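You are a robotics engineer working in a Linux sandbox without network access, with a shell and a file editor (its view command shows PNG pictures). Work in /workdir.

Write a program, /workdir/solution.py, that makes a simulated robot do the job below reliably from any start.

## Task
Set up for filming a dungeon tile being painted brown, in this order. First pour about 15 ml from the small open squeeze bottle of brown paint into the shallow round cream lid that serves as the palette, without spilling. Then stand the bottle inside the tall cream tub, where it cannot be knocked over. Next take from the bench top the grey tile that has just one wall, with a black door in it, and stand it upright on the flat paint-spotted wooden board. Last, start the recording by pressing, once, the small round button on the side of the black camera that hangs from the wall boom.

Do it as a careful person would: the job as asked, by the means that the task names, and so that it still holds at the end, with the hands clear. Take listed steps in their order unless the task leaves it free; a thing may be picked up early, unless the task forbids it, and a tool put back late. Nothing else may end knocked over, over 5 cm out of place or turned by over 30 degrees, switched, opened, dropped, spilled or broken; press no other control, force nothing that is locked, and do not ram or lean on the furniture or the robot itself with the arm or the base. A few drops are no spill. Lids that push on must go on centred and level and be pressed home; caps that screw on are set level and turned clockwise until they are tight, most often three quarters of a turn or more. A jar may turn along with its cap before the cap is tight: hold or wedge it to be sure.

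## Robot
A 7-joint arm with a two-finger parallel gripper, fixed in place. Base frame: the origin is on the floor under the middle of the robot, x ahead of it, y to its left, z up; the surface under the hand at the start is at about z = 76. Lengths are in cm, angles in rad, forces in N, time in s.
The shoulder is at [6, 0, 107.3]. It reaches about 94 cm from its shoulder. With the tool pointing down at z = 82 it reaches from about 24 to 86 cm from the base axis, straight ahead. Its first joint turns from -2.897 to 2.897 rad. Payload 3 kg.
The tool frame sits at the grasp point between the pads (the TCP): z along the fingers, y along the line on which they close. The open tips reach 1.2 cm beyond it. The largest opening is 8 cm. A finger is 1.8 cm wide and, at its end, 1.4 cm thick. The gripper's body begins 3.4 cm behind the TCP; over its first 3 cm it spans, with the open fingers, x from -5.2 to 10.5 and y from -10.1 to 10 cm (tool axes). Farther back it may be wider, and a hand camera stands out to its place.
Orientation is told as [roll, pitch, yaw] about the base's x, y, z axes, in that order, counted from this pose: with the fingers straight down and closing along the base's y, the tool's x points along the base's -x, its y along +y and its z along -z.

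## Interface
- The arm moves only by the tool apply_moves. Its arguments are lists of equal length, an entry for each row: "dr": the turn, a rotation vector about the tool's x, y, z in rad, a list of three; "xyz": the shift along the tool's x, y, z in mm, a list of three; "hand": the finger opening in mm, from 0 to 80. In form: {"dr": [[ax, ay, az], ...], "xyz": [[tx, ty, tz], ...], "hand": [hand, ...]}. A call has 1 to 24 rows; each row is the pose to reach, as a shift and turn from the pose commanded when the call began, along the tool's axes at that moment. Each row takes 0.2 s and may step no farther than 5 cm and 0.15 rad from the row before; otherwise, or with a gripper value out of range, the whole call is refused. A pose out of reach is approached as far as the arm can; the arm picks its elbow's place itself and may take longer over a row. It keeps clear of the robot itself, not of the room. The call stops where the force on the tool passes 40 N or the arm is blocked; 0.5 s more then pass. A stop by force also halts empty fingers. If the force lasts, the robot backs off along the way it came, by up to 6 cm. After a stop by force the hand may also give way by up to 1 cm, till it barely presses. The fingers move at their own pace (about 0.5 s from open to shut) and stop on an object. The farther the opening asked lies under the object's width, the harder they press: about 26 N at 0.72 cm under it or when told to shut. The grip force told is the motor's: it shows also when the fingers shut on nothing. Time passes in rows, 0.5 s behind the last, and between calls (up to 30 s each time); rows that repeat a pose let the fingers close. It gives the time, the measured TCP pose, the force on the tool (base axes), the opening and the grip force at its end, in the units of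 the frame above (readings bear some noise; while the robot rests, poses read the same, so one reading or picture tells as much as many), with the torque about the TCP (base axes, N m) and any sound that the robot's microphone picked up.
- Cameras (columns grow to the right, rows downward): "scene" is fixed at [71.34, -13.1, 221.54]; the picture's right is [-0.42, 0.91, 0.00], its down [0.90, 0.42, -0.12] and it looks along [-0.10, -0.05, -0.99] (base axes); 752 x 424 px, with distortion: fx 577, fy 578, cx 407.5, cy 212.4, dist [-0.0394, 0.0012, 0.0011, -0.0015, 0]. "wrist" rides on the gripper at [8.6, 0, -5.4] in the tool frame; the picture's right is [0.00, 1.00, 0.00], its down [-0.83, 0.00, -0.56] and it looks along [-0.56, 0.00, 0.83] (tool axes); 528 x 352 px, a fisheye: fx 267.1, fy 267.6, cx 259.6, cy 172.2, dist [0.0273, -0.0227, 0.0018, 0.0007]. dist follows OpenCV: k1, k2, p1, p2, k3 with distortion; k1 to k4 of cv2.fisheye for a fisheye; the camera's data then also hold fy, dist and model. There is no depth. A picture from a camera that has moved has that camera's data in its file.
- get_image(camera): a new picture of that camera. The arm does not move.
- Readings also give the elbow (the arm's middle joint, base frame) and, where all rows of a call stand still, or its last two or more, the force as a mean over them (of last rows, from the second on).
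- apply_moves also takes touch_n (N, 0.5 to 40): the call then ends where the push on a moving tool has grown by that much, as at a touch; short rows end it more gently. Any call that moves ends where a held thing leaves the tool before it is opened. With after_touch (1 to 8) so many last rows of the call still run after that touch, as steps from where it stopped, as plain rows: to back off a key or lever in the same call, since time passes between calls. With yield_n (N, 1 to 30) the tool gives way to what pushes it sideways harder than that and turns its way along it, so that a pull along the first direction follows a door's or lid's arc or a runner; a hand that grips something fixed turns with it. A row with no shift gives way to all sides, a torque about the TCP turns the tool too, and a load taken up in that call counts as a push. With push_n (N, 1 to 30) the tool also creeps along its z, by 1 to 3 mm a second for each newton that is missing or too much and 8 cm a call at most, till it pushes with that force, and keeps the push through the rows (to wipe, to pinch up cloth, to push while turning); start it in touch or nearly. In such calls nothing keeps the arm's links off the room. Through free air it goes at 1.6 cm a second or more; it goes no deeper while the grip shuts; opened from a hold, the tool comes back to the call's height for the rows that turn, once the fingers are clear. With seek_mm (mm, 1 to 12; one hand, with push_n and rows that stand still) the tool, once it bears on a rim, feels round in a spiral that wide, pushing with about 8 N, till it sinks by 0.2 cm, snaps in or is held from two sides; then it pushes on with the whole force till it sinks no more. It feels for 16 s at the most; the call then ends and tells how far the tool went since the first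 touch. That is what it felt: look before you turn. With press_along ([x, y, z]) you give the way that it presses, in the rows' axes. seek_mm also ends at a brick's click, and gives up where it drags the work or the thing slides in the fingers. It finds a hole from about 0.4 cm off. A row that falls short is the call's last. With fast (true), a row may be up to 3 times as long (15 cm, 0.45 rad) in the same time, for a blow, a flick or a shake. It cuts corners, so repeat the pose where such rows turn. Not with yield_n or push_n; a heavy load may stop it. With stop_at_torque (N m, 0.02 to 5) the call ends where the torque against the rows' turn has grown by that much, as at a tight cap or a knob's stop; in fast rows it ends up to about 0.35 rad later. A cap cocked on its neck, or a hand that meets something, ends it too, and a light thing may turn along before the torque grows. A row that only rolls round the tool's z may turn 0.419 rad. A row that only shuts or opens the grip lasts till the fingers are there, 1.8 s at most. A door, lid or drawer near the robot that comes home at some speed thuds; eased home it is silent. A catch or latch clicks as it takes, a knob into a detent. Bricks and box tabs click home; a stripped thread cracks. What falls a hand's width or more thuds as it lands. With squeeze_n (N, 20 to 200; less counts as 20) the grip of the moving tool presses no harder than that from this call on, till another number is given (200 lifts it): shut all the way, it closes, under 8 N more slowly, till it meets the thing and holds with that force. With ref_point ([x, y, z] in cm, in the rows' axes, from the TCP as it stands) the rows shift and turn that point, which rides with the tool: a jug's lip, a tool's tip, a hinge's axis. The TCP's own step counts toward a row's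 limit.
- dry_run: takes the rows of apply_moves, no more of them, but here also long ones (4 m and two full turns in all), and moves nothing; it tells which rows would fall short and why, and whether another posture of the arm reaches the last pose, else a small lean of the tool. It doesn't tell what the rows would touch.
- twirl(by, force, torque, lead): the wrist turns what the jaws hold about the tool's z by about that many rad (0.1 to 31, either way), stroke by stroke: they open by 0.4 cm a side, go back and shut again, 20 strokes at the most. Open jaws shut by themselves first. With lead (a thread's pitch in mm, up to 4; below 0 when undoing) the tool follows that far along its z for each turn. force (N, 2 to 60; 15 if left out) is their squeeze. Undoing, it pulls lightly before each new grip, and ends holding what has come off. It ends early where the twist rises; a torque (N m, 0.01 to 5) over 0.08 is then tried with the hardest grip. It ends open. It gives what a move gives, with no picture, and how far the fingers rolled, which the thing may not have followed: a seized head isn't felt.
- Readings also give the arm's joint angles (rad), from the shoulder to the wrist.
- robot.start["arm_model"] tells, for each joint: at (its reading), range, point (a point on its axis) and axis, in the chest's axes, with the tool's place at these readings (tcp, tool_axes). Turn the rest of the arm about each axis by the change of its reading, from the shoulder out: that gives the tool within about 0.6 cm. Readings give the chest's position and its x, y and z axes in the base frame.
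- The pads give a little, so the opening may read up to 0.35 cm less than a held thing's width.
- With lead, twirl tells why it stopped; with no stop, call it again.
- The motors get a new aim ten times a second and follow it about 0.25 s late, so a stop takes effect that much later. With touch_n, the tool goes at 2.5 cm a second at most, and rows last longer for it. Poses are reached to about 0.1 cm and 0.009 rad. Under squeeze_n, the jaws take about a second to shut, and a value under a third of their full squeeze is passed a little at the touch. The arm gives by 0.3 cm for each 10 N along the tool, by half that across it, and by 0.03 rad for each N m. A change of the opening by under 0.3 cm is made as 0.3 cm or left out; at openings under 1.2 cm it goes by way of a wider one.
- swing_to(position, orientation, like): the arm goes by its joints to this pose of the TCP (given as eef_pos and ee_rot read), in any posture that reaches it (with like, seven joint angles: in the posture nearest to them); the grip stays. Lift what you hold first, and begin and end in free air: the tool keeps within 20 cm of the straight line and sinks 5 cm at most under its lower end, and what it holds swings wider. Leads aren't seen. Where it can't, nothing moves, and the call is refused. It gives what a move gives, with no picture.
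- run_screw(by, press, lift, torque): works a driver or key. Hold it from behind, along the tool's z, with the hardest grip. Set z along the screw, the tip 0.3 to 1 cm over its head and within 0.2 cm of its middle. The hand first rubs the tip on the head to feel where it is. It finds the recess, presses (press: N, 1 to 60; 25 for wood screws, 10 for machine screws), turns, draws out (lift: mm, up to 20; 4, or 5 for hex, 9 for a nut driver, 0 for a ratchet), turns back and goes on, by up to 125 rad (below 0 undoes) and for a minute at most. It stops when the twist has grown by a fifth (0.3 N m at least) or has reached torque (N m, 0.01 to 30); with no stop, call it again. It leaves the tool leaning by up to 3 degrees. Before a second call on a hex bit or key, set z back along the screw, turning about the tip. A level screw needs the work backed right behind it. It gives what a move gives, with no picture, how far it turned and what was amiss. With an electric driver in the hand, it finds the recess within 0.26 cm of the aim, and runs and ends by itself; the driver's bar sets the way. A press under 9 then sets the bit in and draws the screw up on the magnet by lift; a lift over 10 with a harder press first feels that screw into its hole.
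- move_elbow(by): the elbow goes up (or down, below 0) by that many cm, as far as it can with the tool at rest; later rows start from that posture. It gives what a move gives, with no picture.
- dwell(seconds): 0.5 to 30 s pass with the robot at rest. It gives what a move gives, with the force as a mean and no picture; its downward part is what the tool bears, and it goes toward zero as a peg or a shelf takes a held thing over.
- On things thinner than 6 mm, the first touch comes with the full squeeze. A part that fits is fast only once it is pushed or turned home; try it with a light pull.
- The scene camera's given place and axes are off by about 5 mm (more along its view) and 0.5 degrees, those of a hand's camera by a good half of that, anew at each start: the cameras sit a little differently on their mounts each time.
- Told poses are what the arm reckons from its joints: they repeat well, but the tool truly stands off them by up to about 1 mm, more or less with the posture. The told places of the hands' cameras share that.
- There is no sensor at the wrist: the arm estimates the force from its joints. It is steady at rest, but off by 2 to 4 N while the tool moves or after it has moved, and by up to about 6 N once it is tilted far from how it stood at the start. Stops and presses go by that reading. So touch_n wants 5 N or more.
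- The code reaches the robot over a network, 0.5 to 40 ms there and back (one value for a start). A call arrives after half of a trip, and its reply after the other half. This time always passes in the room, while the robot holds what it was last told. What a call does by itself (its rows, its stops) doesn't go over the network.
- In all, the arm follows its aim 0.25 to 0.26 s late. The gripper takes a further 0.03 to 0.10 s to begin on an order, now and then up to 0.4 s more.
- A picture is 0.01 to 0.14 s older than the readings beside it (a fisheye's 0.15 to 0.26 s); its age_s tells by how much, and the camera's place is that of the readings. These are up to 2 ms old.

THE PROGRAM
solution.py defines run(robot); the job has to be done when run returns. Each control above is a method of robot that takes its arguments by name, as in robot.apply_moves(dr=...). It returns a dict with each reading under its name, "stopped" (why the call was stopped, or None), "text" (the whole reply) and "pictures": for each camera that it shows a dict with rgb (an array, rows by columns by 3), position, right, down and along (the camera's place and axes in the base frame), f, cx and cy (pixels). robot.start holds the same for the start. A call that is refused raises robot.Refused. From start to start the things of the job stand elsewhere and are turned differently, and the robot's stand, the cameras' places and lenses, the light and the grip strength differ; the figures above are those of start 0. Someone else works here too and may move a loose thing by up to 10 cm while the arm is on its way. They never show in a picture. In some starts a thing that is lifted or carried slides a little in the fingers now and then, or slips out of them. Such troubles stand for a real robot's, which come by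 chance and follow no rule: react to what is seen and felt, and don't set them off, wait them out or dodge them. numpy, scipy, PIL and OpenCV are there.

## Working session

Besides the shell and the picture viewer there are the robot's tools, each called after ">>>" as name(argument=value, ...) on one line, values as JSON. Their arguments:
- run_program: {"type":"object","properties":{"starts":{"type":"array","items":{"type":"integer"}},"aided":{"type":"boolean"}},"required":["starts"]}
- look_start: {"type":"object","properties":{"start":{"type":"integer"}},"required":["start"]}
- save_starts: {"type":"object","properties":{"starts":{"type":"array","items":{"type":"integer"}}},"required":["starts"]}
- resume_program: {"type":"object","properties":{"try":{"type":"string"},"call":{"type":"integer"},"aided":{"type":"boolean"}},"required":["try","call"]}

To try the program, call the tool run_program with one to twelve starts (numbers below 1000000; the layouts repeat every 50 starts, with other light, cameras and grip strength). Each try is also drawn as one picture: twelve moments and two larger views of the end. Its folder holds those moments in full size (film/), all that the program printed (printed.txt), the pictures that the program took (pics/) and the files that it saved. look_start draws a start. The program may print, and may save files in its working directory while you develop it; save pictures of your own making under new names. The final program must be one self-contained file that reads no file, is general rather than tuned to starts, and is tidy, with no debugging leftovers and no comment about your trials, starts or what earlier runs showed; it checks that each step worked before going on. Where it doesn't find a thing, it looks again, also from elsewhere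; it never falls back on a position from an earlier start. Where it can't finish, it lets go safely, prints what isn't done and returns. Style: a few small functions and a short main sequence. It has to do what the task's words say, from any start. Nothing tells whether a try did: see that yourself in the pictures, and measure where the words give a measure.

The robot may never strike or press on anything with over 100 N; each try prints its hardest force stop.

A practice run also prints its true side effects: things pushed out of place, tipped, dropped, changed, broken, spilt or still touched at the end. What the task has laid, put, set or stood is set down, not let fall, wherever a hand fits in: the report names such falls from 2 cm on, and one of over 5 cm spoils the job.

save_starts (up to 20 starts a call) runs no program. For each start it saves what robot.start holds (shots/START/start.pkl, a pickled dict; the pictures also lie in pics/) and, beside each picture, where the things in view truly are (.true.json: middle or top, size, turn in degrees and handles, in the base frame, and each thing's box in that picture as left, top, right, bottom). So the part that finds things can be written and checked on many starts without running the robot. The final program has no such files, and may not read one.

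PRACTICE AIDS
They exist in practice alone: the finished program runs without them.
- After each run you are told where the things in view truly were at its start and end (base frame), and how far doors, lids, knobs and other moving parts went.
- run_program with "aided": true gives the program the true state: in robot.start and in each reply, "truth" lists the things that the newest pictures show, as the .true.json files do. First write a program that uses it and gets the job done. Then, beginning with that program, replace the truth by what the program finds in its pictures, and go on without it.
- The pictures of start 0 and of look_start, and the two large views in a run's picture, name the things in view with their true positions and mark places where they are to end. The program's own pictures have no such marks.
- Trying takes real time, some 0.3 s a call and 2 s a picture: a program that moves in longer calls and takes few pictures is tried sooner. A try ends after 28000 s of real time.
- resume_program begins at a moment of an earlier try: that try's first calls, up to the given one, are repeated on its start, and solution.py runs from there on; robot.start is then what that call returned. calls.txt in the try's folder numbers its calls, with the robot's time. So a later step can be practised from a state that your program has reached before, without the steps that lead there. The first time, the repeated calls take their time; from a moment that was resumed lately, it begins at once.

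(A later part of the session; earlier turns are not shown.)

```bash
cd /workdir && wc -l src/*.py && cat src/a_*.py && cat src/b_sight.py
```

```text
   80 src/a_geom.py
   12 src/a_note.py
  296 src/b_sight.py
  319 src/c_arm.py
  224 src/d_scene.py
  378 src/e_job.py
 1309 total
"""Pour paint into the palette lid, stand the bottle in the tub, put the doorway
tile on the board and press the record button of the hanging camera.

Lengths are in cm, angles in rad; poses are 4 x 4 matrices in the base frame."""
from itertools import product

import cv2
import numpy as np
from scipy.ndimage import binary_erosion, gaussian_filter1d
from scipy.optimize import minimize
from scipy.spatial import cKDTree
from scipy.spatial.transform import Rotation

BENCH = 76.0
DEG = np.pi / 180
DOWN = np.diag([-1.0, 1.0, -1.0, 1.0])
UPRIGHT = np.eye(4)
HEADINGS = np.arange(0, 360, 15) * DEG
RANDOM = np.random.default_rng(0)


class Trouble(Exception):
    """A step can't be done."""


# ---------------------------------------------------------------- geometry

def shift(x=0.0, y=0.0, z=0.0):
    pose = np.eye(4)
    pose[:3, 3] = x, y, z
    return pose


def turn(axis, angle):
    pose = np.eye(4)
    i, j = {"x": (1, 2), "y": (2, 0), "z": (0, 1)}[axis]
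    pose[i, i] = pose[j, j] = np.cos(angle)
    pose[j, i], pose[i, j] = np.sin(angle), -np.sin(angle)
    return pose


def standing(place):
    """The pose of a thing that stands on the bench at place = (x, y, yaw)."""
    return shift(place[0], place[1], BENCH) @ turn("z", place[2])


def leaning(heading, lean):
    """The tool, turned from straight down until its fingers lean toward heading."""
    return turn("z", heading) @ turn("y", -lean) @ DOWN


def apply(pose, points):
    return np.asarray(points, float) @ pose[:3, :3].T + pose[:3, 3]


def between(a, b, count):
    """Poses on the straight way from a (left out) to b."""
    part = np.linspace(0, 1, count + 1)[1:, None]
    spin = Rotation.from_matrix(a[:3, :3].T @ b[:3, :3]).as_rotvec()
    poses = np.tile(np.eye(4), (count, 1, 1))
    poses[:, :3, :3] = a[:3, :3] @ Rotation.from_rotvec(part * spin).as_matrix()
    poses[:, :3, 3] = a[:3, 3] + part * (b[:3, 3] - a[:3, 3])
    return poses


def apart(a, b):
    """Distance and angle between two poses."""
    cos = (np.trace(a[:3, :3].T @ b[:3, :3]) - 1) / 2
    return np.linalg.norm(a[:3, 3] - b[:3, 3]), np.arccos(np.clip(cos, -1, 1))


def rings(*profile, count=24):
    """Points on circles about the z axis, one circle for each (radius, height)."""
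    a = np.linspace(0, 2 * np.pi, count, endpoint=False)
    return np.concatenate([np.c_[r * np.cos(a), r * np.sin(a), 0 * a + z] for r, z in profile])


def box(xs, ys, zs):
    return np.array(list(product(xs, ys, zs)), float)



NOTES, BRIEF = [], []


def note(*words):
    NOTES.append(" ".join(map(str, words)))


def brief(text):
    note(text)
    BRIEF.append(text)

# ---------------------------------------------------------------- the things

def ball(centre, radius):
    return rings(*[(radius * np.sin(a), radius * np.cos(a)) for a in (0.4, 1, 1.57, 2.14, 2.74)],
                 count=10) + centre


def rod(a, b, radius, pieces):
    ends = np.linspace(a, b, pieces + 1)
    return [np.r_[ball(p, radius), ball(q, radius)] for p, q in zip(ends, ends[1:])]


# Lightness, warmth and greenness against the cutting mat (log units): middle and spread.
COLOURS = {
    "mat": ((0.05, 0, 0), (0.35, 0.04, 0.04)),
    "floor": ((0.1, 0.37, 0.18), (0.3, 0.04, 0.035)),
    "black": ((-0.85, 0.13, 0), (0.3, 0.08, 0.07)),
    "grey": ((0.45, 0.13, 0), (0.3, 0.035, 0.035)),
    "stone": ((0.25, 0.14, 0), (0.4, 0.04, 0.035)),
    "ivory": ((0.5, 0.27, 0.09), (0.4, 0.05, 0.04)),
    "cream": ((0.4, 0.39, 0.18), (0.45, 0.06, 0.045)),
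    "tan": ((0.7, 0.46, 0.05), (0.25, 0.09, 0.04)),
    "brown": ((0.1, 0.5, 0.12), (0.3, 0.11, 0.05)),
    "paint": ((0, 0.62, 0.16), (0.2, 0.1, 0.05)),
    "wet": ((0.45, 1.15, 0.3), (0.3, 0.22, 0.12)),
    "green": ((0, 0.15, 0.5), (0.35, 0.25, 0.17)),
}
BOTTLE_HEIGHT, BOTTLE_RADIUS, MOUTH_RADIUS = 10.1, 1.6, 0.55
LID_HEIGHT, LID_RIM, LID_BORE, LID_FLOOR = 1.8, 2.8, 2.55, 0.28
TUB_HEIGHT, TUB_FLOOR = 8.0, 0.4
BOARD_SIZE, BOARD_HEIGHT = np.array([14, 11]), 0.6
WALL_MIDDLE, WALL_THICKNESS, TILE_WIDTH = 1.85, 1.4, 5.1
BUTTON = np.array([-2.9, 2.3, 27.5])  # on the camera's side; it is pressed along the camera's x
KNOB, KNOB_RADIUS = np.array([-4.8, 4.36, 27.8]), 1.35  # the top of the clamp knob beside it

# Each thing is a list of convex parts (colours, points); later parts hide earlier ones.
FLOOR_PARTS = [("grey black", box((-2.55, 2.55), (-2.55, 2.55), (0.4, 0.85))),
               ("grey", box((-2.3, 2.3), (-2.3, 2.3), [0.85]))]
WALL_PARTS = [("grey black", box((1.15, 2.55), (-2.55, 2.55), (0.8, 5.8))),
              ("grey", box((1.3, 2.4), (-2.4, 2.4), [5.8]))]
CAMERA_BODY = apply(shift(z=26.5) @ turn("x", 15 * DEG), box((-2.4, 1.8), (-3.9, 4.6), (-1.5, 1.5)))
BOOM = [(-0.6, 2.8, 30), (3.6, 5.3, 69), (13.3, 33, 74.5)]
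SHAPES = {
    "bottle": [("brown green ivory", rings((1.6, 0.1), (1.6, 4.7))),
               ("paint", rings((1.6, 4.8), (1.6, 7))),
               ("brown", rings((1.6, 7), (1.6, 8), (0.65, 9))),
               ("brown ivory", rings((0.62, 9), (0.62, 10.1)))],
    "lid": [("ivory", rings((2.92, 0), (2.92, 1.8))), ("ivory brown wet", rings((2.5, 1.8)))],
    "tub": [("cream", rings((3.1, 0), (3.65, 8)))],
    "cup": [("black", rings((2.6, 0), (3.1, 5)))],
    "board": [("tan", box(np.linspace(-7, 7, 5), np.linspace(-5.5, 5.5, 5), (0, 0.6)))],
    "tile": FLOOR_PARTS + WALL_PARTS,
    "floor tile": FLOOR_PARTS,
    "corner tile": FLOOR_PARTS + [(c, apply(turn("z", a), p)) for c, p in WALL_PARTS for a in (0, np.pi / 2)],
    "camera": [("black grey", CAMERA_BODY)] + [("black", part) for part in
               [ball(KNOB + (1, 0, 0), KNOB_RADIUS), ball((0.2, -0.2, 24.2), 1.2)]
               + rod(*BOOM[:2], 0.9, 3) + rod(*BOOM[1:], 0.9, 2)],
}
# For a first search: the colour, (radius, height) of rings inside the thing and of a ring beside it.
PROBES = {
    "bottle": ("brown", [(0.5, 5), (0.5, 6.5), (0.5, 8)], (3.5, 6.5)),
    "lid": ("ivory", [(2.5, 1.8), (1.8, 1)], (4.3, 1)),
    "tub": ("cream", [(3.2, 8), (2.5, 4), (2.5, 1)], (6, 4)),
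    "cup": ("black", [(0.5, 3), (2, 3)], (5.5, 3)),
    "board": ("tan", [(2.5, 0.6), (4.8, 0.6)], (10, 0.6)),
    "tile": ("grey", [(0.8, 0.9), (2, 0.9), (1.8, 3)], (5, 0.9)),
    "camera": ("black", [(1, 27), (2, 27)], (7.5, 27)),
}
OUTLINES = {"bottle": "brown green ivory paint", "lid": "brown ivory wet", "tub": "cream", "board": "tan",
            "tile": "stone"}  # the colours that end at a thing's outline
ROUND = ("bottle", "lid", "tub", "cup")
# How the tile comes to rest: upright, on its back or on either side.
TILE_RESTS = [UPRIGHT, shift(-2.9, 0, 2.55) @ turn("y", 90 * DEG),
              shift(0, 2.9, 2.55) @ turn("x", 90 * DEG), shift(0, -2.9, 2.55) @ turn("x", -90 * DEG)]
# Arcs above and below the edges of the bottle's label and of its foot, on the hand camera's side.
LABEL = np.array([rings((radius, z + side * step), count=120)[40:81]
                  for radius, z in ((BOTTLE_RADIUS, 4.75), (BOTTLE_RADIUS, 0.75), (1.55, 0.05))
                  for side in (1, -1) for step in (0.04, 0.1, 0.2, 0.35)])


# ---------------------------------------------------------------- seeing

class View:
    """A picture, its colours measured against the mat, and the pixels that the robot hides."""

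    def __init__(self, picture, robot_parts=(), misplaced=0.0):
        self.camera, self.eye = picture, np.array(picture["position"]) + misplaced
        self.axes = np.array([picture["right"], picture["down"], picture["along"]])
        self.rgb = picture["rgb"].astype(np.float32)
        red, green, blue = cv2.split(np.log(cv2.GaussianBlur(self.rgb, (0, 0), 0.8) + 8))
        self.tint = np.dstack([(red + green + blue) / 3, red - blue, 2 * green - red - blue])
        self.open, self.slack = np.ones(red.shape, np.float32), 1.0
        self.hide(robot_parts)
        self.open[cv2.dilate(self.rgb.max(2), np.ones((9, 9))) < 8] = 0
        tints = cv2.blur(self.tint, (5, 5))[self.open > 0][::7]
        mat = np.median(tints[tints[:, 1] <= np.percentile(tints[:, 1], 15)], 0)
        for _ in range(3):
            mat = np.median(tints[(abs(tints - mat) < (0.5, 0.1, 0.1)).all(1)], 0)
        self.light = self.tint[..., 0].copy()
        self.tint -= mat
        self.tint[..., 0] = np.maximum(self.tint[..., 0], -1)

    def hide(self, parts):
        self.maps = {}
        for part in parts:
            if ((part - self.eye) @ self.axes[2]).min() > 0:
                cv2.fillConvexPoly(self.open, self.outline(part), 0, shift=4)

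    def project(self, points):
        x, y, z = np.moveaxis((np.asarray(points) - self.eye) @ self.axes.T, -1, 0)
        k = self.camera["dist"]
        if self.camera["model"] == "fisheye":
            side = np.hypot(x, y) + 1e-9
            angle = np.minimum(np.arctan2(side, z), 1.5)
            scale = angle * np.polyval([*k[::-1], 1], angle ** 2) / side
            u, v = x * scale, y * scale
        else:
            x, y = np.clip([x, y] / np.maximum(z, 1), -2, 2)
            rr = x * x + y * y
            scale = np.polyval([k[4], k[1], k[0], 1], rr)
            u = x * scale + 2 * k[2] * x * y + k[3] * (rr + 2 * x * x)
            v = y * scale + 2 * k[3] * x * y + k[2] * (rr + 2 * y * y)
        return np.stack([self.camera["f"] * u + self.camera["cx"],
                         self.camera["fy"] * v + self.camera["cy"]], -1).astype(np.float32)

    def bearing(self, place):
        """The heading from the camera to a place."""
        return np.arctan2(place[1] - self.eye[1], place[0] - self.eye[0])

    def outline(self, points):
        """The convex outline of points, in sixteenths of a pixel."""
        return (cv2.convexHull(self.project(points))[:, 0] * 16).round().astype(np.int32)

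    def sample(self, image, points):
        """What an image of this view holds at a two-dimensional array of points (0 outside)."""
        return cv2.remap(image, self.project(points), None, cv2.INTER_LINEAR)

    def fitness(self, colour, slack=1.0):
        middle, spread = np.float32(COLOURS[colour])
        return np.exp(-0.5 * (((self.tint - middle) / spread) ** 2).sum(2) / slack ** 2)

    def lenient(self):
        """Widens the colours, for a near look that shows gloss and shade."""
        self.maps, self.slack = {}, 1.5
        return self

    def shows(self, colours):
        """For each pixel +1 where it has one of these colours, -1 where not, 0 where hidden."""
        if colours not in self.maps:
            own = sum(self.fitness(colour, self.slack) for colour in colours.split()) / self.slack ** 3
            other = 0.02 / self.slack ** 3 + (0 if colours == "mat" else self.fitness("mat"))
            self.maps[colours] = (own - other) / (own + other) * self.open
        return self.maps[colours]

    def match(self, shape, pose, rim=0):
        """How well a shape at a pose explains the picture: (evidence, area) in square cm.

        With rim, a band that wide round the shape must not have its colour."""
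        parts = [apply(pose, points) for _, points in shape]
        outlines = [self.outline(part) for part in parts]
        pixels = [np.linalg.norm(part.mean(0) - self.eye) / self.camera["f"] for part in parts]
        band, corners = int(rim / pixels[0] + 2) if rim else 0, np.concatenate(outlines) // 16
        low = np.maximum(corners.min(0) - band - 2, 0)
        high = np.minimum(corners.max(0) + band + 3, self.open.shape[::-1])
        if (high <= low).any():
            return np.zeros(2)
        window = np.s_[low[1]:high[1], low[0]:high[0]]
        votes, cover = np.zeros((2, *self.open[window].shape), np.float32)
        for (colours, _), outline, pixel in zip(shape, outlines, pixels):
            part = cv2.fillConvexPoly(np.zeros(votes.shape, np.uint8), outline - 16 * low, 255,
                                      cv2.LINE_AA, 4) * np.float32(1 / 255)
            votes += part * (self.shows(colours)[window] * np.float32(pixel ** 2) - votes)
            cover += part * (np.float32(pixel ** 2) - cover)
        if band:
            beside = cv2.dilate(cover, np.ones((2 * band + 1,) * 2)) * (cv2.dilate(cover, np.ones((3, 3))) == 0)
            votes -= beside * np.maximum(self.shows(shape[0][0].split()[0])[window], 0)
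        return np.array([votes.sum(), (cover * self.open[window]).sum()])

    def contour(self, shape, pose, colours):
        """The contrast in these colours across a shape's outline, and the most that it could be."""
        outlines = [self.outline(apply(pose, points)) for _, points in shape]
        corners = np.concatenate(outlines) // 16
        low, high = np.maximum(corners.min(0) - 12, 0), np.minimum(corners.max(0) + 13, self.open.shape[::-1])
        if (high <= low).any():
            return np.zeros(2)
        window = np.s_[low[1]:high[1], low[0]:high[0]]
        cover, seen = np.zeros(4 * (high - low)[::-1], np.uint8), self.open[window]
        for outline in outlines:
            cv2.fillConvexPoly(cover, 4 * (outline - 16 * low) + 24, 255, shift=4)
        cover = cv2.resize(cover, seen.shape[::-1], interpolation=cv2.INTER_AREA) * seen / 255
        edge = cover * cv2.GaussianBlur(seen, (0, 0), 4) - seen * cv2.GaussianBlur(cover, (0, 0), 4)
        return np.array([(edge * self.shows(colours)[window]).sum(), abs(edge).sum()])

    def label(self, bottle):
        """How sharp (up to 1) the label's edges are on a bottle at this pose, and its foot if that stands."""
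        colours = np.log(self.sample(self.rgb, apply(bottle, LABEL)) + 8).reshape(3, 2, -1, 3)
        upper, lower, foot = colours[:, 0] - colours[:, 1]
        edges = np.tanh(2.5 * np.array([upper @ (1, -1, 0), lower @ (-0.5, 0, 1), foot[:, 0]]))
        return edges[:3 if bottle[2, 3] < BENCH + 0.8 and bottle[2, 2] > 0.995 else 2].mean()


def climb(score, start, steps, halvings):
    """Pattern search for the highest score near start."""
    best, top, steps = np.array(start, float), score(start), np.array(steps, float)
    for _ in range(halvings):
        for _ in range(12):
            before = top
            for step in np.diag(steps)[steps > 0]:
                for trial in (best + step, best - step):
                    value = score(trial)
                    if value > top:
                        best, top = trial, value
                        break
            if top == before:
                break
        steps /= 2
    return best, top


def fit(name, views, place, rest=UPRIGHT, any_yaw=True):
    """The place near this one where the thing fits best, and the evidence for it."""
    def score(trial):
        return sum(view.match(SHAPES[name], standing(trial) @ rest)[0] for view in views)

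    steps = np.array([0.8, 0.8, 0 if name in ROUND else 0.2])
    starts = [place]
    if any_yaw and name not in ROUND:
        starts = sorted(([*place[:2], yaw] for yaw in np.arange(0, 360, 15) * DEG), key=score)[-4:]
    place = max((climb(score, start, steps, 1) for start in starts), key=lambda found: found[1])[0]
    return climb(score, place, steps / 2, 3)


def refine(name, view, place, rest=UPRIGHT):
    """The place close to this one where the thing's edges are sharpest, and how sharp (up to 1)."""
    def score(step):
        trial = place + sight @ step
        contrast, length = view.contour(SHAPES[name], standing(trial) @ rest, OUTLINES[name])
        if name == "bottle":
            return 0.6 * contrast / (length + 20) + 0.4 * view.label(standing([*trial[:2], view.bearing(place)]))
        return contrast / (length + 20)

    sight = turn("z", view.bearing(place))[:3, :3]
    start = max(box((-1, -0.5, 0, 0.5, 1), (-0.8, -0.4, 0, 0.4, 0.8), [0]), key=score)
    step, sharpness = climb(score, start, [0.3, 0.2, 0 if name in ROUND else 0.08], 4)
    return place + sight @ step, sharpness


def grid(middle, reach, cell):
    line = np.arange(-reach, reach + cell / 2, cell)
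    return np.stack(np.meshgrid(middle[0] + line, middle[1] + line, [BENCH], indexing="ij"), -1)[:, :, 0]


def candidates(name, views, middle, reach, count, footing, radius):
    """The places round middle that look most like the thing by colour and size, and have footing round them."""
    def around(layer, radius):
        size = int(round(radius / 0.5))
        ring = cv2.circle(np.zeros((2 * size + 1,) * 2, np.float32), (size, size), size, 1)
        return cv2.filter2D(np.float32(layer), -1, ring / ring.sum())

    colour, inside, beside = PROBES[name]
    cells = grid(middle, reach + 12, 0.5)
    score = 0
    for (ring, height), weight in [(probe, 1 / len(inside)) for probe in inside] + [(beside, -1)]:
        layer = sum(view.sample(view.shows(colour), cells + (0, 0, height)) for view in views)
        seen = sum(view.sample(view.open, cells + (0, 0, height)) for view in views)
        score += weight * around(layer / (seen + 0.3), ring)
    score[around(footing(cells), radius) < 0.4] = -9
    score[np.linalg.norm(cells[..., :2] - middle[:2], axis=2) > reach] = -9
    score[abs(np.linalg.norm(cells[..., :2], axis=2) - 67) > 37] = -9
    peaks = (score == cv2.dilate(score, np.ones((11, 11)))) & (score > 0.25)
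    return cells[peaks][np.argsort(-score[peaks])[:count]] * (1, 1, 0)


def find(name, views, middle, reach, rests=(UPRIGHT,), count=5, vacant=None):
    """Fits the thing at its likeliest places; gives (quality up to 1, place, rest)s, the best first.

    The places have mat round them or, with vacant, lie where this function allows."""
    def on_mat(points):
        return np.max([view.sample(view.shows("mat"), points) for view in views], 0) > 0

    found, (footing, radius) = [], (vacant, 1.5) if vacant else (on_mat, PROBES[name][2][0])
    for spot in candidates(name, views, middle, reach, count, footing, radius):
        place, evidence, rest = max([(*fit(name, views, spot, rest), rest) for rest in rests], key=lambda f: f[1])
        votes, area = sum(view.match(SHAPES[name], standing(place) @ rest, 0.8) for view in views)
        if name == "tile":
            rival = max(fit(other, views, spot)[1] for other in ("floor tile", "corner tile"))
            votes = min(votes, 4 * (evidence - rival) + 0.3 * area)
        if name == "camera" and np.hypot(*apply(standing(place), BOOM[-1])[:2]) < np.hypot(*place[:2]) + 15:
            continue  # the boom comes from the wall across the bench
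        share = footing(apply(standing(place), rings((radius, 0)))[None]).mean()
        if share > 0.3 and np.linalg.norm((place - spot)[:2]) < 6:
            found.append((votes * min(1, share / 0.7), area, place, rest))
    most = max([entry[1] for entry in found], default=0)
    return sorted([(votes / (0.7 * area + 0.3 * most + 3), place, rest) for votes, area, place, rest in found],
                  key=lambda entry: -entry[0])
```

```bash
cd /workdir && cat src/c_arm.py
```

```text
# ---------------------------------------------------------------- the arm

# Balls (x, y, z, radius) round the links, from the shoulder with all joints at zero ...
LINK_BALLS = {
    2: [(0, 0, 14, 7), (2, 0, 23, 7), (8.2, 4, 31.6, 7.5), (8.2, -4, 31.6, 7.5)],
    3: [(1, 0, 41, 7)],
    4: [(0, 0, 47, 6), (0, 4, 52, 5.5), (0, 7.5, 57, 4), (0, 8.7, 63, 4.3), (0, 7.5, 70, 6)],
    5: [(0, 0, 70, 5.5), (-8.8, 0, 66.5, 5.5), (-8.8, 0, 72, 5)],
}
# ... and round the hand and its camera, in the tool frame.
HAND_BALLS = [(0, y, z, 2.9) for y in (-8, -4, 0, 4, 8) for z in (-5.7, -9)] + [
    (-3.2, 0, -7, 3), (-4, 0, -5, 1.6), (9.4, 0, -6.8, 2.5), (5.5, 0, -8.5, 1.6), (0, 0, -14, 5),
    (0, -6.5, -13.5, 3.2)]
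LOAD_BALLS = {"bottle": [(0, 0, z, 1.9) for z in (1.2, 3.2, 5.2, 7.2)] + [(0, 0, 9.5, 0.9)],
              "tile": [(x, y, 1.2, 1.9) for x in (-1.3, 1.3) for y in (-1.3, 1.3)]
              + [(WALL_MIDDLE, y, 4.5, 1.6) for y in (-1.4, 1.4)]}
# What the hand camera sees of a shut finger on the +y side, and of the hand's body.
FINGER = [box((-1, 1), (-0.1, 1.55), (-0.6, 1.2)),
          np.r_[box((-1, 1), (0.7, 1.8), [-0.4]), box((-1, 1), (1.1, 2.8), (-2, -3.5))]]
PALM = [box((-2, 1), (y, y + 3), (-3.05, -6)) for y in range(-12, 12, 3)]
POST, POST_RADIUS = np.array([-15.3, 17.1]), 3.0  # the upright on the robot's own stand
REST = np.array([0, -0.3, 0, 2.0, 0, 1.4, -0.7])
FOLDED = np.array([0, -0.7, 0, 2.3, 0, 1.54, 0])


def span(a, b):
    """How far postures are apart."""
    return np.linalg.norm(np.subtract(a, b) * [2, 2, 1.5, 1.5, 1, 1, 0.7], axis=-1)


class Arm:
    """Kinematics, clearance and movements of the robot."""

    def __init__(self, robot):
        self.robot, self.now = robot, robot.start
        model = robot.start["arm_model"]
        chest = shift(*robot.start["chest position"])
        self.low, self.high = np.array(model["range"]).T
        self.axes, self.points = np.array(model["axis"]), apply(chest, model["point"])
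        self.axes /= np.linalg.norm(self.axes, axis=1, keepdims=True)
        self.zero = np.array(model["at"])
        self.tool = chest @ shift(*model["tcp"])
        self.tool[:3, :3] = Rotation.from_matrix(np.transpose(model["tool_axes"])).as_matrix()
        straight = np.linalg.inv(self.links(np.zeros((1, 7)))[:, 0]) @ shift(*self.points[1])
        self.balls = [(j, apply(straight[j], np.array(b)[:, :3]), np.array(b)[:, 3])
                      for j, b in LINK_BALLS.items()]
        wrist = robot.start["pictures"]["wrist"]
        self.misplaced = self.mount_error(View(wrist))
        self.eye = apply(np.linalg.inv(self.pose), wrist["position"]) + self.misplaced
        self.sight = self.pose[:3, :3].T @ wrist["along"]
        self.opening = 8.0
        self.held = self.width = self.grip = None  # what is in the hand; grip: the tool's pose in its frame
        self.first_grip = None  # the grip on the bottle as it was taken
        self.obstacles = cKDTree([[0, 0, 0]])
        self.wariness = 0.0  # more room to keep, after the arm has met something
        self.clicks = 0

    @property
    def joints(self):
        return np.array(self.now["joint angles"])

    @property
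    def pose(self):
        pose = shift(*self.now["eef_pos"])
        pose[:3, :3] = Rotation.from_euler("xyz", self.now["ee_rot"]).as_matrix()
        return pose @ DOWN

    def links(self, joints):
        """For each joint and posture, how the link behind it has moved since the start."""
        moved = np.tile(np.eye(4), (7, len(joints), 1, 1))
        for j, (axis, point) in enumerate(zip(self.axes, self.points)):
            cross = np.cross(np.eye(3), axis)
            angle = (joints[:, j] - self.zero[j])[:, None, None]
            spin = np.eye(3) + np.sin(angle) * cross + (1 - np.cos(angle)) * (cross @ cross)
            moved[j, :, :3, :3], moved[j, :, :3, 3] = spin, point - spin @ point
            if j:
                moved[j] = moved[j - 1] @ moved[j]
        return moved

    def forward(self, joints):
        return self.links(np.atleast_2d(joints))[6] @ self.tool

    def solve(self, poses, joints, rounds):
        """Least-change inverse kinematics; gives the postures and which of them are there."""
        for _ in range(rounds):
            links = self.links(joints)
            tool = links[6] @ self.tool
            axes = np.einsum("jnab,jb->nja", links[:, :, :3, :3], self.axes)
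            points = np.einsum("jnab,jb->nja", links[:, :, :3], np.c_[self.points, np.ones(7)])
            rates = np.concatenate([np.cross(axes, tool[:, None, :3, 3] - points) / 30, axes], 2)
            spin = Rotation.from_matrix(poses[:, :3, :3] @ tool[:, :3, :3].swapaxes(1, 2))
            error = np.c_[(poses - tool)[:, :3, 3] / 30, spin.as_rotvec()]
            damped = rates.swapaxes(1, 2) @ rates + 5e-4 * np.eye(6)
            step = (rates @ np.linalg.solve(damped, error[..., None]))[..., 0]
            step /= np.maximum(1, abs(step).max(1, keepdims=True) / 0.4)
            joints = np.clip(joints + step, self.low + 0.05, self.high - 0.05)
        return joints, np.linalg.norm(error, axis=1) < 4e-3

    def body(self, joints):
        """The balls round arm, hand and load: their centres for each posture, and their radii."""
        links = self.links(joints)
        hand = np.array(HAND_BALLS + [(0, side * (self.now["finger_gap"] / 2 + y), z, r) for side in (-1, 1)
                                      for y, z, r in ((0.7, 0.2, 1.1), (1.8, -2.2, 1.3))])
        if self.held:
            load = np.array(LOAD_BALLS[self.held])
            hand = np.r_[hand, np.c_[apply(np.linalg.inv(self.grip), load[:, :3]), load[:, 3]]]
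        balls = self.balls + [(6, apply(self.tool, hand[:, :3]), hand[:, 3])]
        centres = [c @ links[j, :, :3, :3].swapaxes(1, 2) + links[j, :, None, :3, 3] for j, c, _ in balls]
        return np.concatenate(centres, 1), np.concatenate([r for _, _, r in balls])

    def clearance(self, joints):
        """The least room between the balls and the obstacles, the bench or the robot's trunk."""
        centres, radii = self.body(joints)
        room = np.minimum(self.obstacles.query(centres, distance_upper_bound=12)[0], 12)
        room = np.minimum(room, np.linalg.norm(centres[..., :2] - POST, axis=2) - POST_RADIUS + 1)
        trunk = centres[:, 10:] - self.points[1]
        trunk[..., 2] = np.maximum(trunk[..., 2] - 10, 0)
        room[:, 10:] = np.minimum(room[:, 10:], np.linalg.norm(trunk, axis=2) - 12)
        height = centres[..., 2] - radii - BENCH + np.where(radii > 2, -0.2, 1)  # fingers and load may go lower
        return np.where(height < 0, -99, np.minimum(room - radii, height + 1)).min(1)

    def rate(self, ways, joints, limit=0.08):
        """Follows ways of poses from these postures, limit short of the joints' ends; gives room and strain."""
        room, strain = np.full(len(ways), 3.0), np.zeros(len(ways))
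        joints, alive = joints.copy(), np.arange(len(ways))
        for step in range(ways.shape[1]):
            new, there = self.solve(ways[alive, step], joints[alive], 5)
            there &= abs(new - joints[alive]).max(1) < 0.7
            joints[alive] = new
            slack = np.minimum(new - self.low, self.high - new).min(1)
            slack = np.minimum(slack, new[:, 3] - 0.45)
            strain[alive] = np.maximum(strain[alive], np.maximum(0, 0.3 - slack) * 10)
            room[alive] = np.where(there & (slack > limit), np.minimum(room[alive], self.clearance(new)), -99)
            alive = alive[room[alive] > -1]
            if not len(alive):
                break
        return room, strain

    def plan(self, ways, costs=0.0, need=0.5, tries=4):
        """Ranks ways (lists of poses) by room, ease and cost; gives (number, first posture)s."""
        ways = np.array(ways)
        number = np.tile(np.arange(len(ways)), tries)
        seeds = np.tile(REST, (len(number), 1))
        seeds[:, 0] = np.arctan2(ways[number, 0, 1, 3], ways[number, 0, 0, 3])
        seeds += RANDOM.normal(size=seeds.shape) * [0.3, 0.3, 0.4, 0.3, 0.8, 0.5, 1.3]
        seeds[:len(ways)] = self.joints
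        joints, there = self.solve(ways[number, 0], seeds, 25)
        number, joints = number[there], joints[there]
        if not len(number):
            return []
        room, strain = self.rate(ways[number], joints)
        cost = ((costs + np.zeros(len(ways)))[number] - room + 2 * np.maximum(1.2 - room, 0) + strain
                + 0.3 * abs(joints[:, 2]) + 0.25 * np.linalg.norm(joints - self.joints, axis=1))
        self.last_plan = number, room, strain, cost
        return [(number[k], joints[k]) for k in np.argsort(cost) if room[k] >= need]

    def lean(self, joints):
        """How far from upright the held thing is in these postures."""
        grip = self.grip[2, :3] if self.held else np.zeros(3)
        return np.arccos(np.clip(self.forward(joints)[:, 2, :3] @ grip, -1, 1))

    def waypoints(self, goal, count=1500):
        """Postures round the direct way to goal; half of them draw the tool in and up, but don't tip it."""
        direct = np.linspace(self.joints, goal, count)
        spread = np.array([0.5, 0.4, 0.4, 0.4, 0.6, 0.5, 0.8]) * RANDOM.uniform(0.15, 1, (count, 1))
        nodes = np.clip(direct + RANDOM.normal(size=direct.shape) * spread, self.low + 0.1, self.high - 0.1)
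        poses = between(self.pose, self.forward(goal)[0], count)
        poses[:, :3, 3] = self.forward(nodes)[:, :3, 3] * RANDOM.uniform((0.3, 0.3, 1), 1, (count, 3))
        poses[:, 2, 3] = RANDOM.uniform(BENCH + 12, BENCH + 45, count)
        nodes[::2] = self.solve(poses[::2], nodes[::2], 10)[0]
        return RANDOM.permutation(nodes)

    def route(self, goal, margin=3.0):
        """Postures that lead clear of everything to goal, or None: a tree grows from each end."""
        def spare(joints):
            return np.where(self.lean(joints) < most_lean, self.clearance(joints), -99)

        def advance(a, b):
            line = np.linspace(a, b, int(span(a, b) / 0.06) + 3)
            need = np.minimum(margin, (tight + 2 * span(line[:, None], ends)).min(1))
            blocked = np.nonzero(spare(line) < need)[0]
            return line[max(blocked[0] - 3, 0)] if len(blocked) else b

        def shorten(path):
            last = next(k for k in range(len(path))[::-1] if k < 2 or advance(path[0], path[k]) is path[k])
            return path[:1] + (shorten(path[last:]) if last else [])

        ends, nodes = np.array([self.joints, goal]), self.waypoints(goal)
        tight, most_lean = self.clearance(ends) - 0.3, max(*self.lean(ends), 35 * DEG) + 8 * DEG
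        nodes = nodes[spare(nodes) > margin + 1][:300]
        trees = [[[end]] for end in ends]
        for count, target in enumerate([goal, *nodes[np.argsort(span(nodes[:, None], ends).sum(1))]]):
            for tree in trees[::(-1) ** count]:
                path = tree[np.argmin(span([path[-1] for path in tree], target))]
                target = advance(path[-1], target)
                tree.append(path + [target])
            if trees[0][-1][-1] is trees[1][-1][-1]:
                return shorten(trees[0][-1] + trees[1][-1][-2::-1])
        return None

    def swing(self, joints):
        pose = self.forward(joints)[0]
        angles = Rotation.from_matrix((pose @ DOWN)[:3, :3]).as_euler("xyz")
        self.now = self.robot.swing_to(position=pose[:3, 3].tolist(), orientation=angles.tolist(),
                                       like=joints.tolist())

    def lost(self):
        return bool(self.held) and self.now["finger_gap"] < self.width - 0.6

    def check(self, may_touch=False):
        self.clicks += "click" in (self.now.get("heard") or "")
        if self.lost():
            raise Trouble(f"the {self.held} slipped out of the fingers")
        if self.now["stopped"] and not may_touch:
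            self.wariness += 0.7
            raise Trouble("the arm was stopped: " + self.now["stopped"])

    def wait(self, seconds):
        self.now = self.robot.dwell(seconds=seconds)
        self.check()

    def travel(self, goal):
        """Takes the arm clear of everything to a posture; tells whether it got there."""
        path = self.route(goal)
        if path is None:
            return False
        for a, b in zip(path, path[1:]):
            for posture in np.linspace(a, b, int(abs(b - a).max() / 0.7) + 2)[1:]:
                before = self.joints
                try:
                    self.swing(posture)
                except self.robot.Refused:
                    return False
                if self.now["stopped"] and not self.lost():
                    self.swing(before)
                    self.wariness += 1
                    raise Trouble("the arm met something on its way")
                self.check()
        self.wait(0.5)  # pictures lag behind the readings
        return True

    def move(self, *goals, step=2.5, swivel=0.1, rest=2, **options):
        """Moves the tool straight through these poses; with touch_n, tells whether it was stopped."""
        rows = [self.pose]
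        for goal in goals:
            distance, angle = apart(rows[-1], goal)
            rows += list(between(rows[-1], goal, int(max(distance / step, angle / swivel)) + 1))
        rows = rows[1:] + rows[-1:] * rest
        for k in range(0, len(rows), 24):
            steps = np.linalg.inv(self.pose) @ rows[k:k + 24]
            self.now = self.robot.apply_moves(
                dr=Rotation.from_matrix(steps[:, :3, :3]).as_rotvec().tolist(),
                xyz=(steps[:, :3, 3] * 10).tolist(), hand=[self.opening * 10] * len(steps), **options)
            self.check("touch_n" in options)
            if self.now["stopped"]:
                break
        return bool(self.now["stopped"])

    def open(self, opening):
        self.held, self.opening = None, opening
        self.move(self.pose, rest=3, squeeze_n=20)

    def gaze(self, target, heading, dip, distance, aside=0.0):
        """The tool pose at which the hand camera looks down at target, turned aside by so much."""
        lean = np.pi / 2 - dip - np.arccos(self.sight[2])
        eye = shift(*target) @ turn("z", heading) @ turn("y", dip) @ shift(-distance)
        return eye @ turn("z", aside) @ turn("y", -dip) @ leaning(0, lean) @ shift(*-self.eye)

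    def mount_error(self, view):
        """How far the hand camera is from its told place, judged by the pads' edges in its picture."""
        y = self.now["finger_gap"] / 2 + 0.9
        edges = [(np.linspace((0.9, y, -0.25), (0.9, y, 0.95), 8), (0, 0.1, 0)),
                 (np.linspace((0.7, y, -0.45), (-0.6, y, -0.45), 8), (0, 0, -0.15)),
                 (np.linspace((0.9, y + 0.1, 1.15), (0.9, y + 0.4, 1.15), 3), (0, 0, -0.12))]
        sides = [np.concatenate([(line + sign * np.array(to_white)) * (1, mirror, 1)
                                 for line, to_white in edges for mirror in (-1, 1)]) for sign in (1, -1)]

        def contrast(errors):
            white, black = [view.sample(view.light, apply(self.pose, side - np.reshape(errors, (-1, 1, 3))))
                            for side in sides]
            return np.tanh(white - black).mean(1)

        errors = box(*[np.linspace(-1.2, 1.2, 25)] * 3)
        return climb(lambda error: contrast(error)[0], errors[np.argmax(contrast(errors))], [0.05] * 3, 4)[0]

    def view(self, picture):
        centres, radii = self.body(self.joints[None])
        parts = [ball(centre, radius * 1.1 + 0.3) for centre, radius in zip(centres[0], radii)]
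        if picture["model"] != "fisheye":
            return View(picture, parts)
        half = self.now["finger_gap"] / 2
        hand = PALM + [(part + (0, half, 0)) * (1, side, 1) for part in FINGER for side in (-1, 1)]
        return View(picture, parts[:4] + [apply(self.pose, part) for part in hand],
                    self.pose[:3, :3] @ self.misplaced)

    def seen_grip(self, view, *ranges):
        """The grip on the bottle by its label, within these shifts (x, y, z) and swings from the first grip."""
        def grip(slide):
            return shift(*slide[:3]) @ self.first_grip @ turn("y", slide[3])

        def misfit(slide):
            return (np.square(slide - (0, 0, 0, swung)) @ (0.1, 0.5, 0, 0.3)
                    - view.label(tool @ np.linalg.inv(grip(slide))))

        tool, slides = self.pose, np.array(list(product(*ranges)))
        swung = np.arcsin(self.first_grip[:3, 0] @ self.grip[:3, 2])
        start = min(slides, key=misfit)
        best = minimize(misfit, start, method="Nelder-Mead", options={
            "initial_simplex": [start, *start + np.diag(np.ptp(slides, axis=0) / 20)], "xatol": 2e-3})
        note("slide", (best.x * (1, 1, 1, 57.3)).round(2), round(best.fun, 2))
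        if best.fun > -0.2 or (np.array(apart(self.grip, grip(best.x * (1, 0, 1, 1)))) > (0.5, 0.04)).any(): brief(f"follow {(best.x * (1, 1, 1, 57.3)).round(1)} {best.fun:.2f}")
        return grip(best.x * (1, 0, 1, 1)) if best.fun < -0.2 else self.grip

    def look(self, camera="wrist"):
        view = self.view(self.robot.get_image(camera=camera)["pictures"][camera])
        if camera == "wrist" and self.held == "bottle":
            self.grip = self.seen_grip(view, [0], (-0.15, 0.15), np.arange(-0.4, 1.5, 0.2), np.arange(-9, 40, 3) * DEG)
        return view
```

```bash
cd /workdir && cat src/d_scene.py
```

```text
# ---------------------------------------------------------------- the bench

def solid(parts, per_cm=2):
    """Points that fill these convex parts."""
    share = np.linspace(0, 1, 13)[:, None, None, None]
    points = np.concatenate([(p[:, None] * share + p * (1 - share)).reshape(-1, 3) for p in parts])
    return np.unique((points * per_cm).round(), axis=0) / per_cm


THINGS = {"board": 7.5, "bottle": 1.6, "lid": 2.9, "tub": 3.7, "tile": 3.2}  # with their radii
SOLIDS = {name: solid([points for _, points in SHAPES[name]]) for name in THINGS}
SOLIDS["camera"] = solid([(CAMERA_BODY[:, None] + ball(0, 0.7)[::4]).reshape(-1, 3), ball(KNOB + (1, 0, 0), 1.7),
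                          ball((0.2, -0.2, 24.2), 1.8), *rod((-0.5, 2, 31), BOOM[1], 2.5, 3), *rod(*BOOM[1:], 3, 2)])
CLEAR_CUP = solid([rings((2.8, 0), (4, 10))])  # only the dark water in it shows


class Scene:
    """Where the things of the job stand, and how high all else on the bench reaches."""

    def __init__(self, arm):
        self.arm, self.places, self.rests, self.cups = arm, {}, {}, []
        self.cells = grid((0, 0), 115, 1.0)
        self.levels = np.arange(0, 42, 1.5)
        self.heights = np.where(np.linalg.norm(self.cells[..., :2], axis=2) > 33, 42.0, 0.0)
        self.drift = np.zeros(3)
        above = arm.robot.start["pictures"]["scene"]
        self.middle = above["position"] + np.multiply(
            above["along"], (BENCH - above["position"][2]) / above["along"][2])

    def pose(self, name):
        return standing(self.places[name]) @ self.rests[name]

    def carve(self, view):
        """Wherever the view goes through to the mat or the floor, nothing stands that high."""
        free = (view.fitness("mat") + view.fitness("floor")) * view.open > 0.06 + view.fitness("black")
        free = np.pad(cv2.erode(cv2.medianBlur(np.uint8(free), 7), cv2.getStructuringElement(cv2.MORPH_ELLIPSE, (5, 5))), 1)
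        for level in self.levels:
            rows, columns = np.nonzero(self.heights > level)
            pixels = view.project(self.cells[rows, columns] + (0, 0, level)) + 1.5
            u, v = np.clip(pixels, 0, np.array(free.shape[::-1]) - 1).astype(int).T
            self.heights[rows[free[v, u] > 0], columns[free[v, u] > 0]] = level

    def unblock(self, view):
        """Leaves out of a view what the boom and the thing in the hand hide."""
        arm = self.arm
        poses = {"camera": self.pose("camera")}
        if arm.held:
            poses[arm.held] = arm.pose @ np.linalg.inv(arm.grip)
        view.hide([apply(pose, (points[:, None] + ball(0, 0.3)[::7]).reshape(-1, 3))
                   for name, pose in poses.items() for _, points in SHAPES[name]])
        return view

    def look(self, camera="wrist"):
        view = self.arm.look(camera)
        if camera == "scene":
            view.eye = view.eye + self.drift
        self.carve(view)
        return view

    def avoid(self, but=None):
        """Tells the arm what to keep clear of."""
        full = self.levels + 0.1 < self.heights[..., None]
        full[..., 0] = False
        rows, columns, levels = np.nonzero(full & ~binary_erosion(full, border_value=1))
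        points = [self.cells[rows, columns] + self.levels[levels, None] * (0, 0, 1)]
        points += [apply(standing(place), CLEAR_CUP) for place in self.cups]
        points += [apply(self.pose(name), SOLIDS[name]) for name in self.places if name not in (but, self.arm.held)]
        self.arm.obstacles = cKDTree(np.concatenate(points))

    def go(self, ways, costs=0.0, but=None, need=0.5, tries=4):
        """Takes the arm to the first pose of the best of these ways and gives its number.

        The ways themselves may come close to the thing named in but."""
        for count, less in enumerate((-self.arm.wariness, 0, 0.5, 1)):
            if count == 1 and but:
                self.look_round(but)
            self.avoid(but)
            ranked = self.arm.plan(ways, costs, need - less, tries * (3 if count else 1))
            self.avoid()
            for number, joints in ranked[:8]:
                if self.arm.travel(joints):
                    return number
            brief("tight")
        raise Trouble("no clear way for the arm")

    def look_round(self, name):
        """Looks at a thing from two sides, as what stands round it seems higher from afar than it is."""
        heading = None
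        for _ in range(2):
            heading = self.gaze(name, (21, 26, 32), heading)
            self.look()

    def spot(self, name, views, middle, reach, lead=1.0, **options):
        """Notes the thing's place if the views show it near middle, that much clearer than anywhere else."""
        found = find(name, views, middle, reach, **options)
        others = [quality for quality, place, _ in found if np.linalg.norm((place - found[0][1])[:2]) > 5]
        good = bool(found) and found[0][0] > lead * max(others + [0.3 if name == "camera" else 0.23])
        if good:
            _, self.places[name], self.rests[name] = found[0]
        return good

    def survey(self):
        """Looks over the bench from the folded arm, from more sides until all is found."""
        arm, hand, above = self.arm, [], []
        ahead = np.arctan2(self.middle[1], self.middle[0] - 6)
        here = np.clip(arm.joints[0] - ahead, -0.4, 0.4)
        for sides, lead in (([here, np.copysign(0.75, here), -np.copysign(0.75, here)], 1.25),
                            ([-0.3, 0.3], 1.1), ([1.1, -1.1], 1.0)):
            for side in sides:
                arm.travel(FOLDED + [np.clip(ahead + side, -2.4, 1.65), 0, 0, 0, 0, 0, 0.65 * side])
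                hand.append(arm.look())
                above.append(arm.look("scene"))
                if len(hand) == 1 and self.spot("camera", hand + above, self.middle, 70):
                    arm.obstacles = cKDTree(apply(self.pose("camera"), SOLIDS["camera"]))
            missing = self.take_stock(hand, above[-2:], lead)
            if not missing:
                return
            brief(f"survey missed {missing}")
        raise Trouble(f"the {missing} isn't to be found")

    def take_stock(self, hand, above, lead):
        """Finds all things and obstacles in these views; gives the name of a thing that is missing."""
        views = hand + above
        if not self.spot("camera", views, self.middle, 70, lead):
            return "camera"
        if not self.spot("board", [self.unblock(view) for view in views], self.middle, 70, lead):
            return "board"
        by_hand, from_above = (fit("board", some, self.places["board"], any_yaw=False)[0] for some in (hand, above))
        drift = np.clip(by_hand - from_above, -2.5, 2.5) * (1, 1, 0)
        self.drift += drift
        for view in above:
            view.eye = view.eye + drift
        for name in THINGS:
            if not self.spot(name, views, self.middle, 70, lead):
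                return name
        self.cups = [place for quality, place, _ in find("cup", views, self.middle, 70, count=8) if quality > 0.2]
        for view in views:
            self.carve(view)
        for name, radius in THINGS.items():
            self.heights[np.linalg.norm(self.cells[..., :2] - self.places[name][:2], axis=2) < radius + 2] = 0
        return None

    def vacant(self, points):
        """Which of these points lie where nothing else has stood."""
        rows, columns = np.moveaxis(np.clip(points[..., :2].round() + 115, 0, 230).astype(int), -1, 0)
        return self.heights[rows, columns] == 0

    def over_board(self, name, margin):
        """Whether the thing's middle lies that far inside the board's edges."""
        middle = apply(np.linalg.inv(self.pose("board")), [*self.places[name][:2], BENCH])
        return (abs(middle[:2]) < BOARD_SIZE / 2 - margin).all()

    def gaze(self, name, distances, shun=None):
        """Brings the hand camera to look at a thing, past what is held; gives its heading."""
        target = (*self.places[name][:2], BENCH + 2)
        options = list(product(HEADINGS, (40 * DEG, 50 * DEG, 62 * DEG), distances,
                               (-0.45, 0.45) if self.arm.held else (0,)))
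        costs = [abs(dip - 0.87) * 4 + distance / 3 + (0 if shun is None else 4 * np.cos(heading - shun))
                 for heading, dip, distance, _ in options]
        ways = [[self.arm.gaze(target, *option)] for option in options]
        return options[self.go(ways, costs, need=1.5, tries=2)][0]

    def inspect(self, name):
        """Measures a thing in a near look, if need be from a new place, and gives that view."""
        for _ in range(4):
            view = self.look()
            if self.confirm(name, view):
                return view
            self.gaze(name, (17, 21, 26))
        raise Trouble(f"the {name} doesn't stay in its place")

    def search(self, name):
        """Looks for a thing that isn't where it was, from one side after another."""
        views, heading, middle = [], None, self.places[name]
        rests = TILE_RESTS if name == "tile" else [UPRIGHT]
        for reach, vacant in ((14, self.vacant), (16, self.vacant), (25, self.vacant), (25, None), (45, self.vacant)):
            heading = self.gaze(name, (20 + reach / 2, 30 + reach / 2), heading)
            views += [self.unblock(self.look(camera)) for camera in ("wrist", "scene")]
            if self.spot(name, views, middle, reach, 1.1, rests=rests, vacant=vacant) and len(views) > 2:
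                if name != "board" and self.over_board(name, -1):
                    self.rests[name] = shift(z=BOARD_HEIGHT) @ self.rests[name]
                brief(f"found {name} {self.pose(name)[:3, 3].round(1)} up {self.pose(name)[2, :3].round(1)}")
                return
        raise Trouble(f"the {name} isn't to be found")

    def measure(self, name, view):
        """Notes a thing's place anew if a near view shows it close to the old one; tells whether it does."""
        old = self.places[name]
        place, sharpness = refine(name, self.unblock(view).lenient(), old, self.rests[name])
        note("confirm", name, (place - old).round(2), round(sharpness, 2))
        there = sharpness > 0.35 and np.linalg.norm((place - old) * (1, 1, 4)) < 1.8
        if there:
            self.places[name] = place
        if not there or sharpness < 0.42: brief(f"{'dim' if there else 'lost'} {name} {(place - old).round(2)} {sharpness:.2f}")
        return there

    def confirm(self, name, view=None):
        """Measures a thing from where the hand is, or searches; tells whether it has stayed put."""
        there = self.measure(name, view or self.look())
        if not there:
            self.search(name)
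        return there

    def watch(self, name):
        """Makes sure of a thing's place at the last moment, when the hand can't go searching."""
        if not self.measure(name, self.look()):
            raise Trouble(f"the {name} has left its place")

    def passable(self, poses, but):
        """Whether the arm, as it stands and holds its load, still has room to go through these poses."""
        self.avoid(but)
        room, _ = self.arm.rate(np.array([poses]), self.arm.joints[None], limit=0.055)
        self.avoid()
        if room[0] <= -0.7: brief(f"impassable {but} {room[0]:.1f}")
        return room[0] > -0.7

    def reach(self, name, way, options, costs=0.0, **limits):
        """Goes to the head of the best way(*option) to a thing that is still there; gives that option."""
        for _ in range(5):
            option = options[self.go([way(*option) for option in options], costs, but=name, **limits)]
            if self.confirm(name) and self.passable(way(*option), name):
                return option
        raise Trouble(f"the {name} doesn't stay in its place")
```

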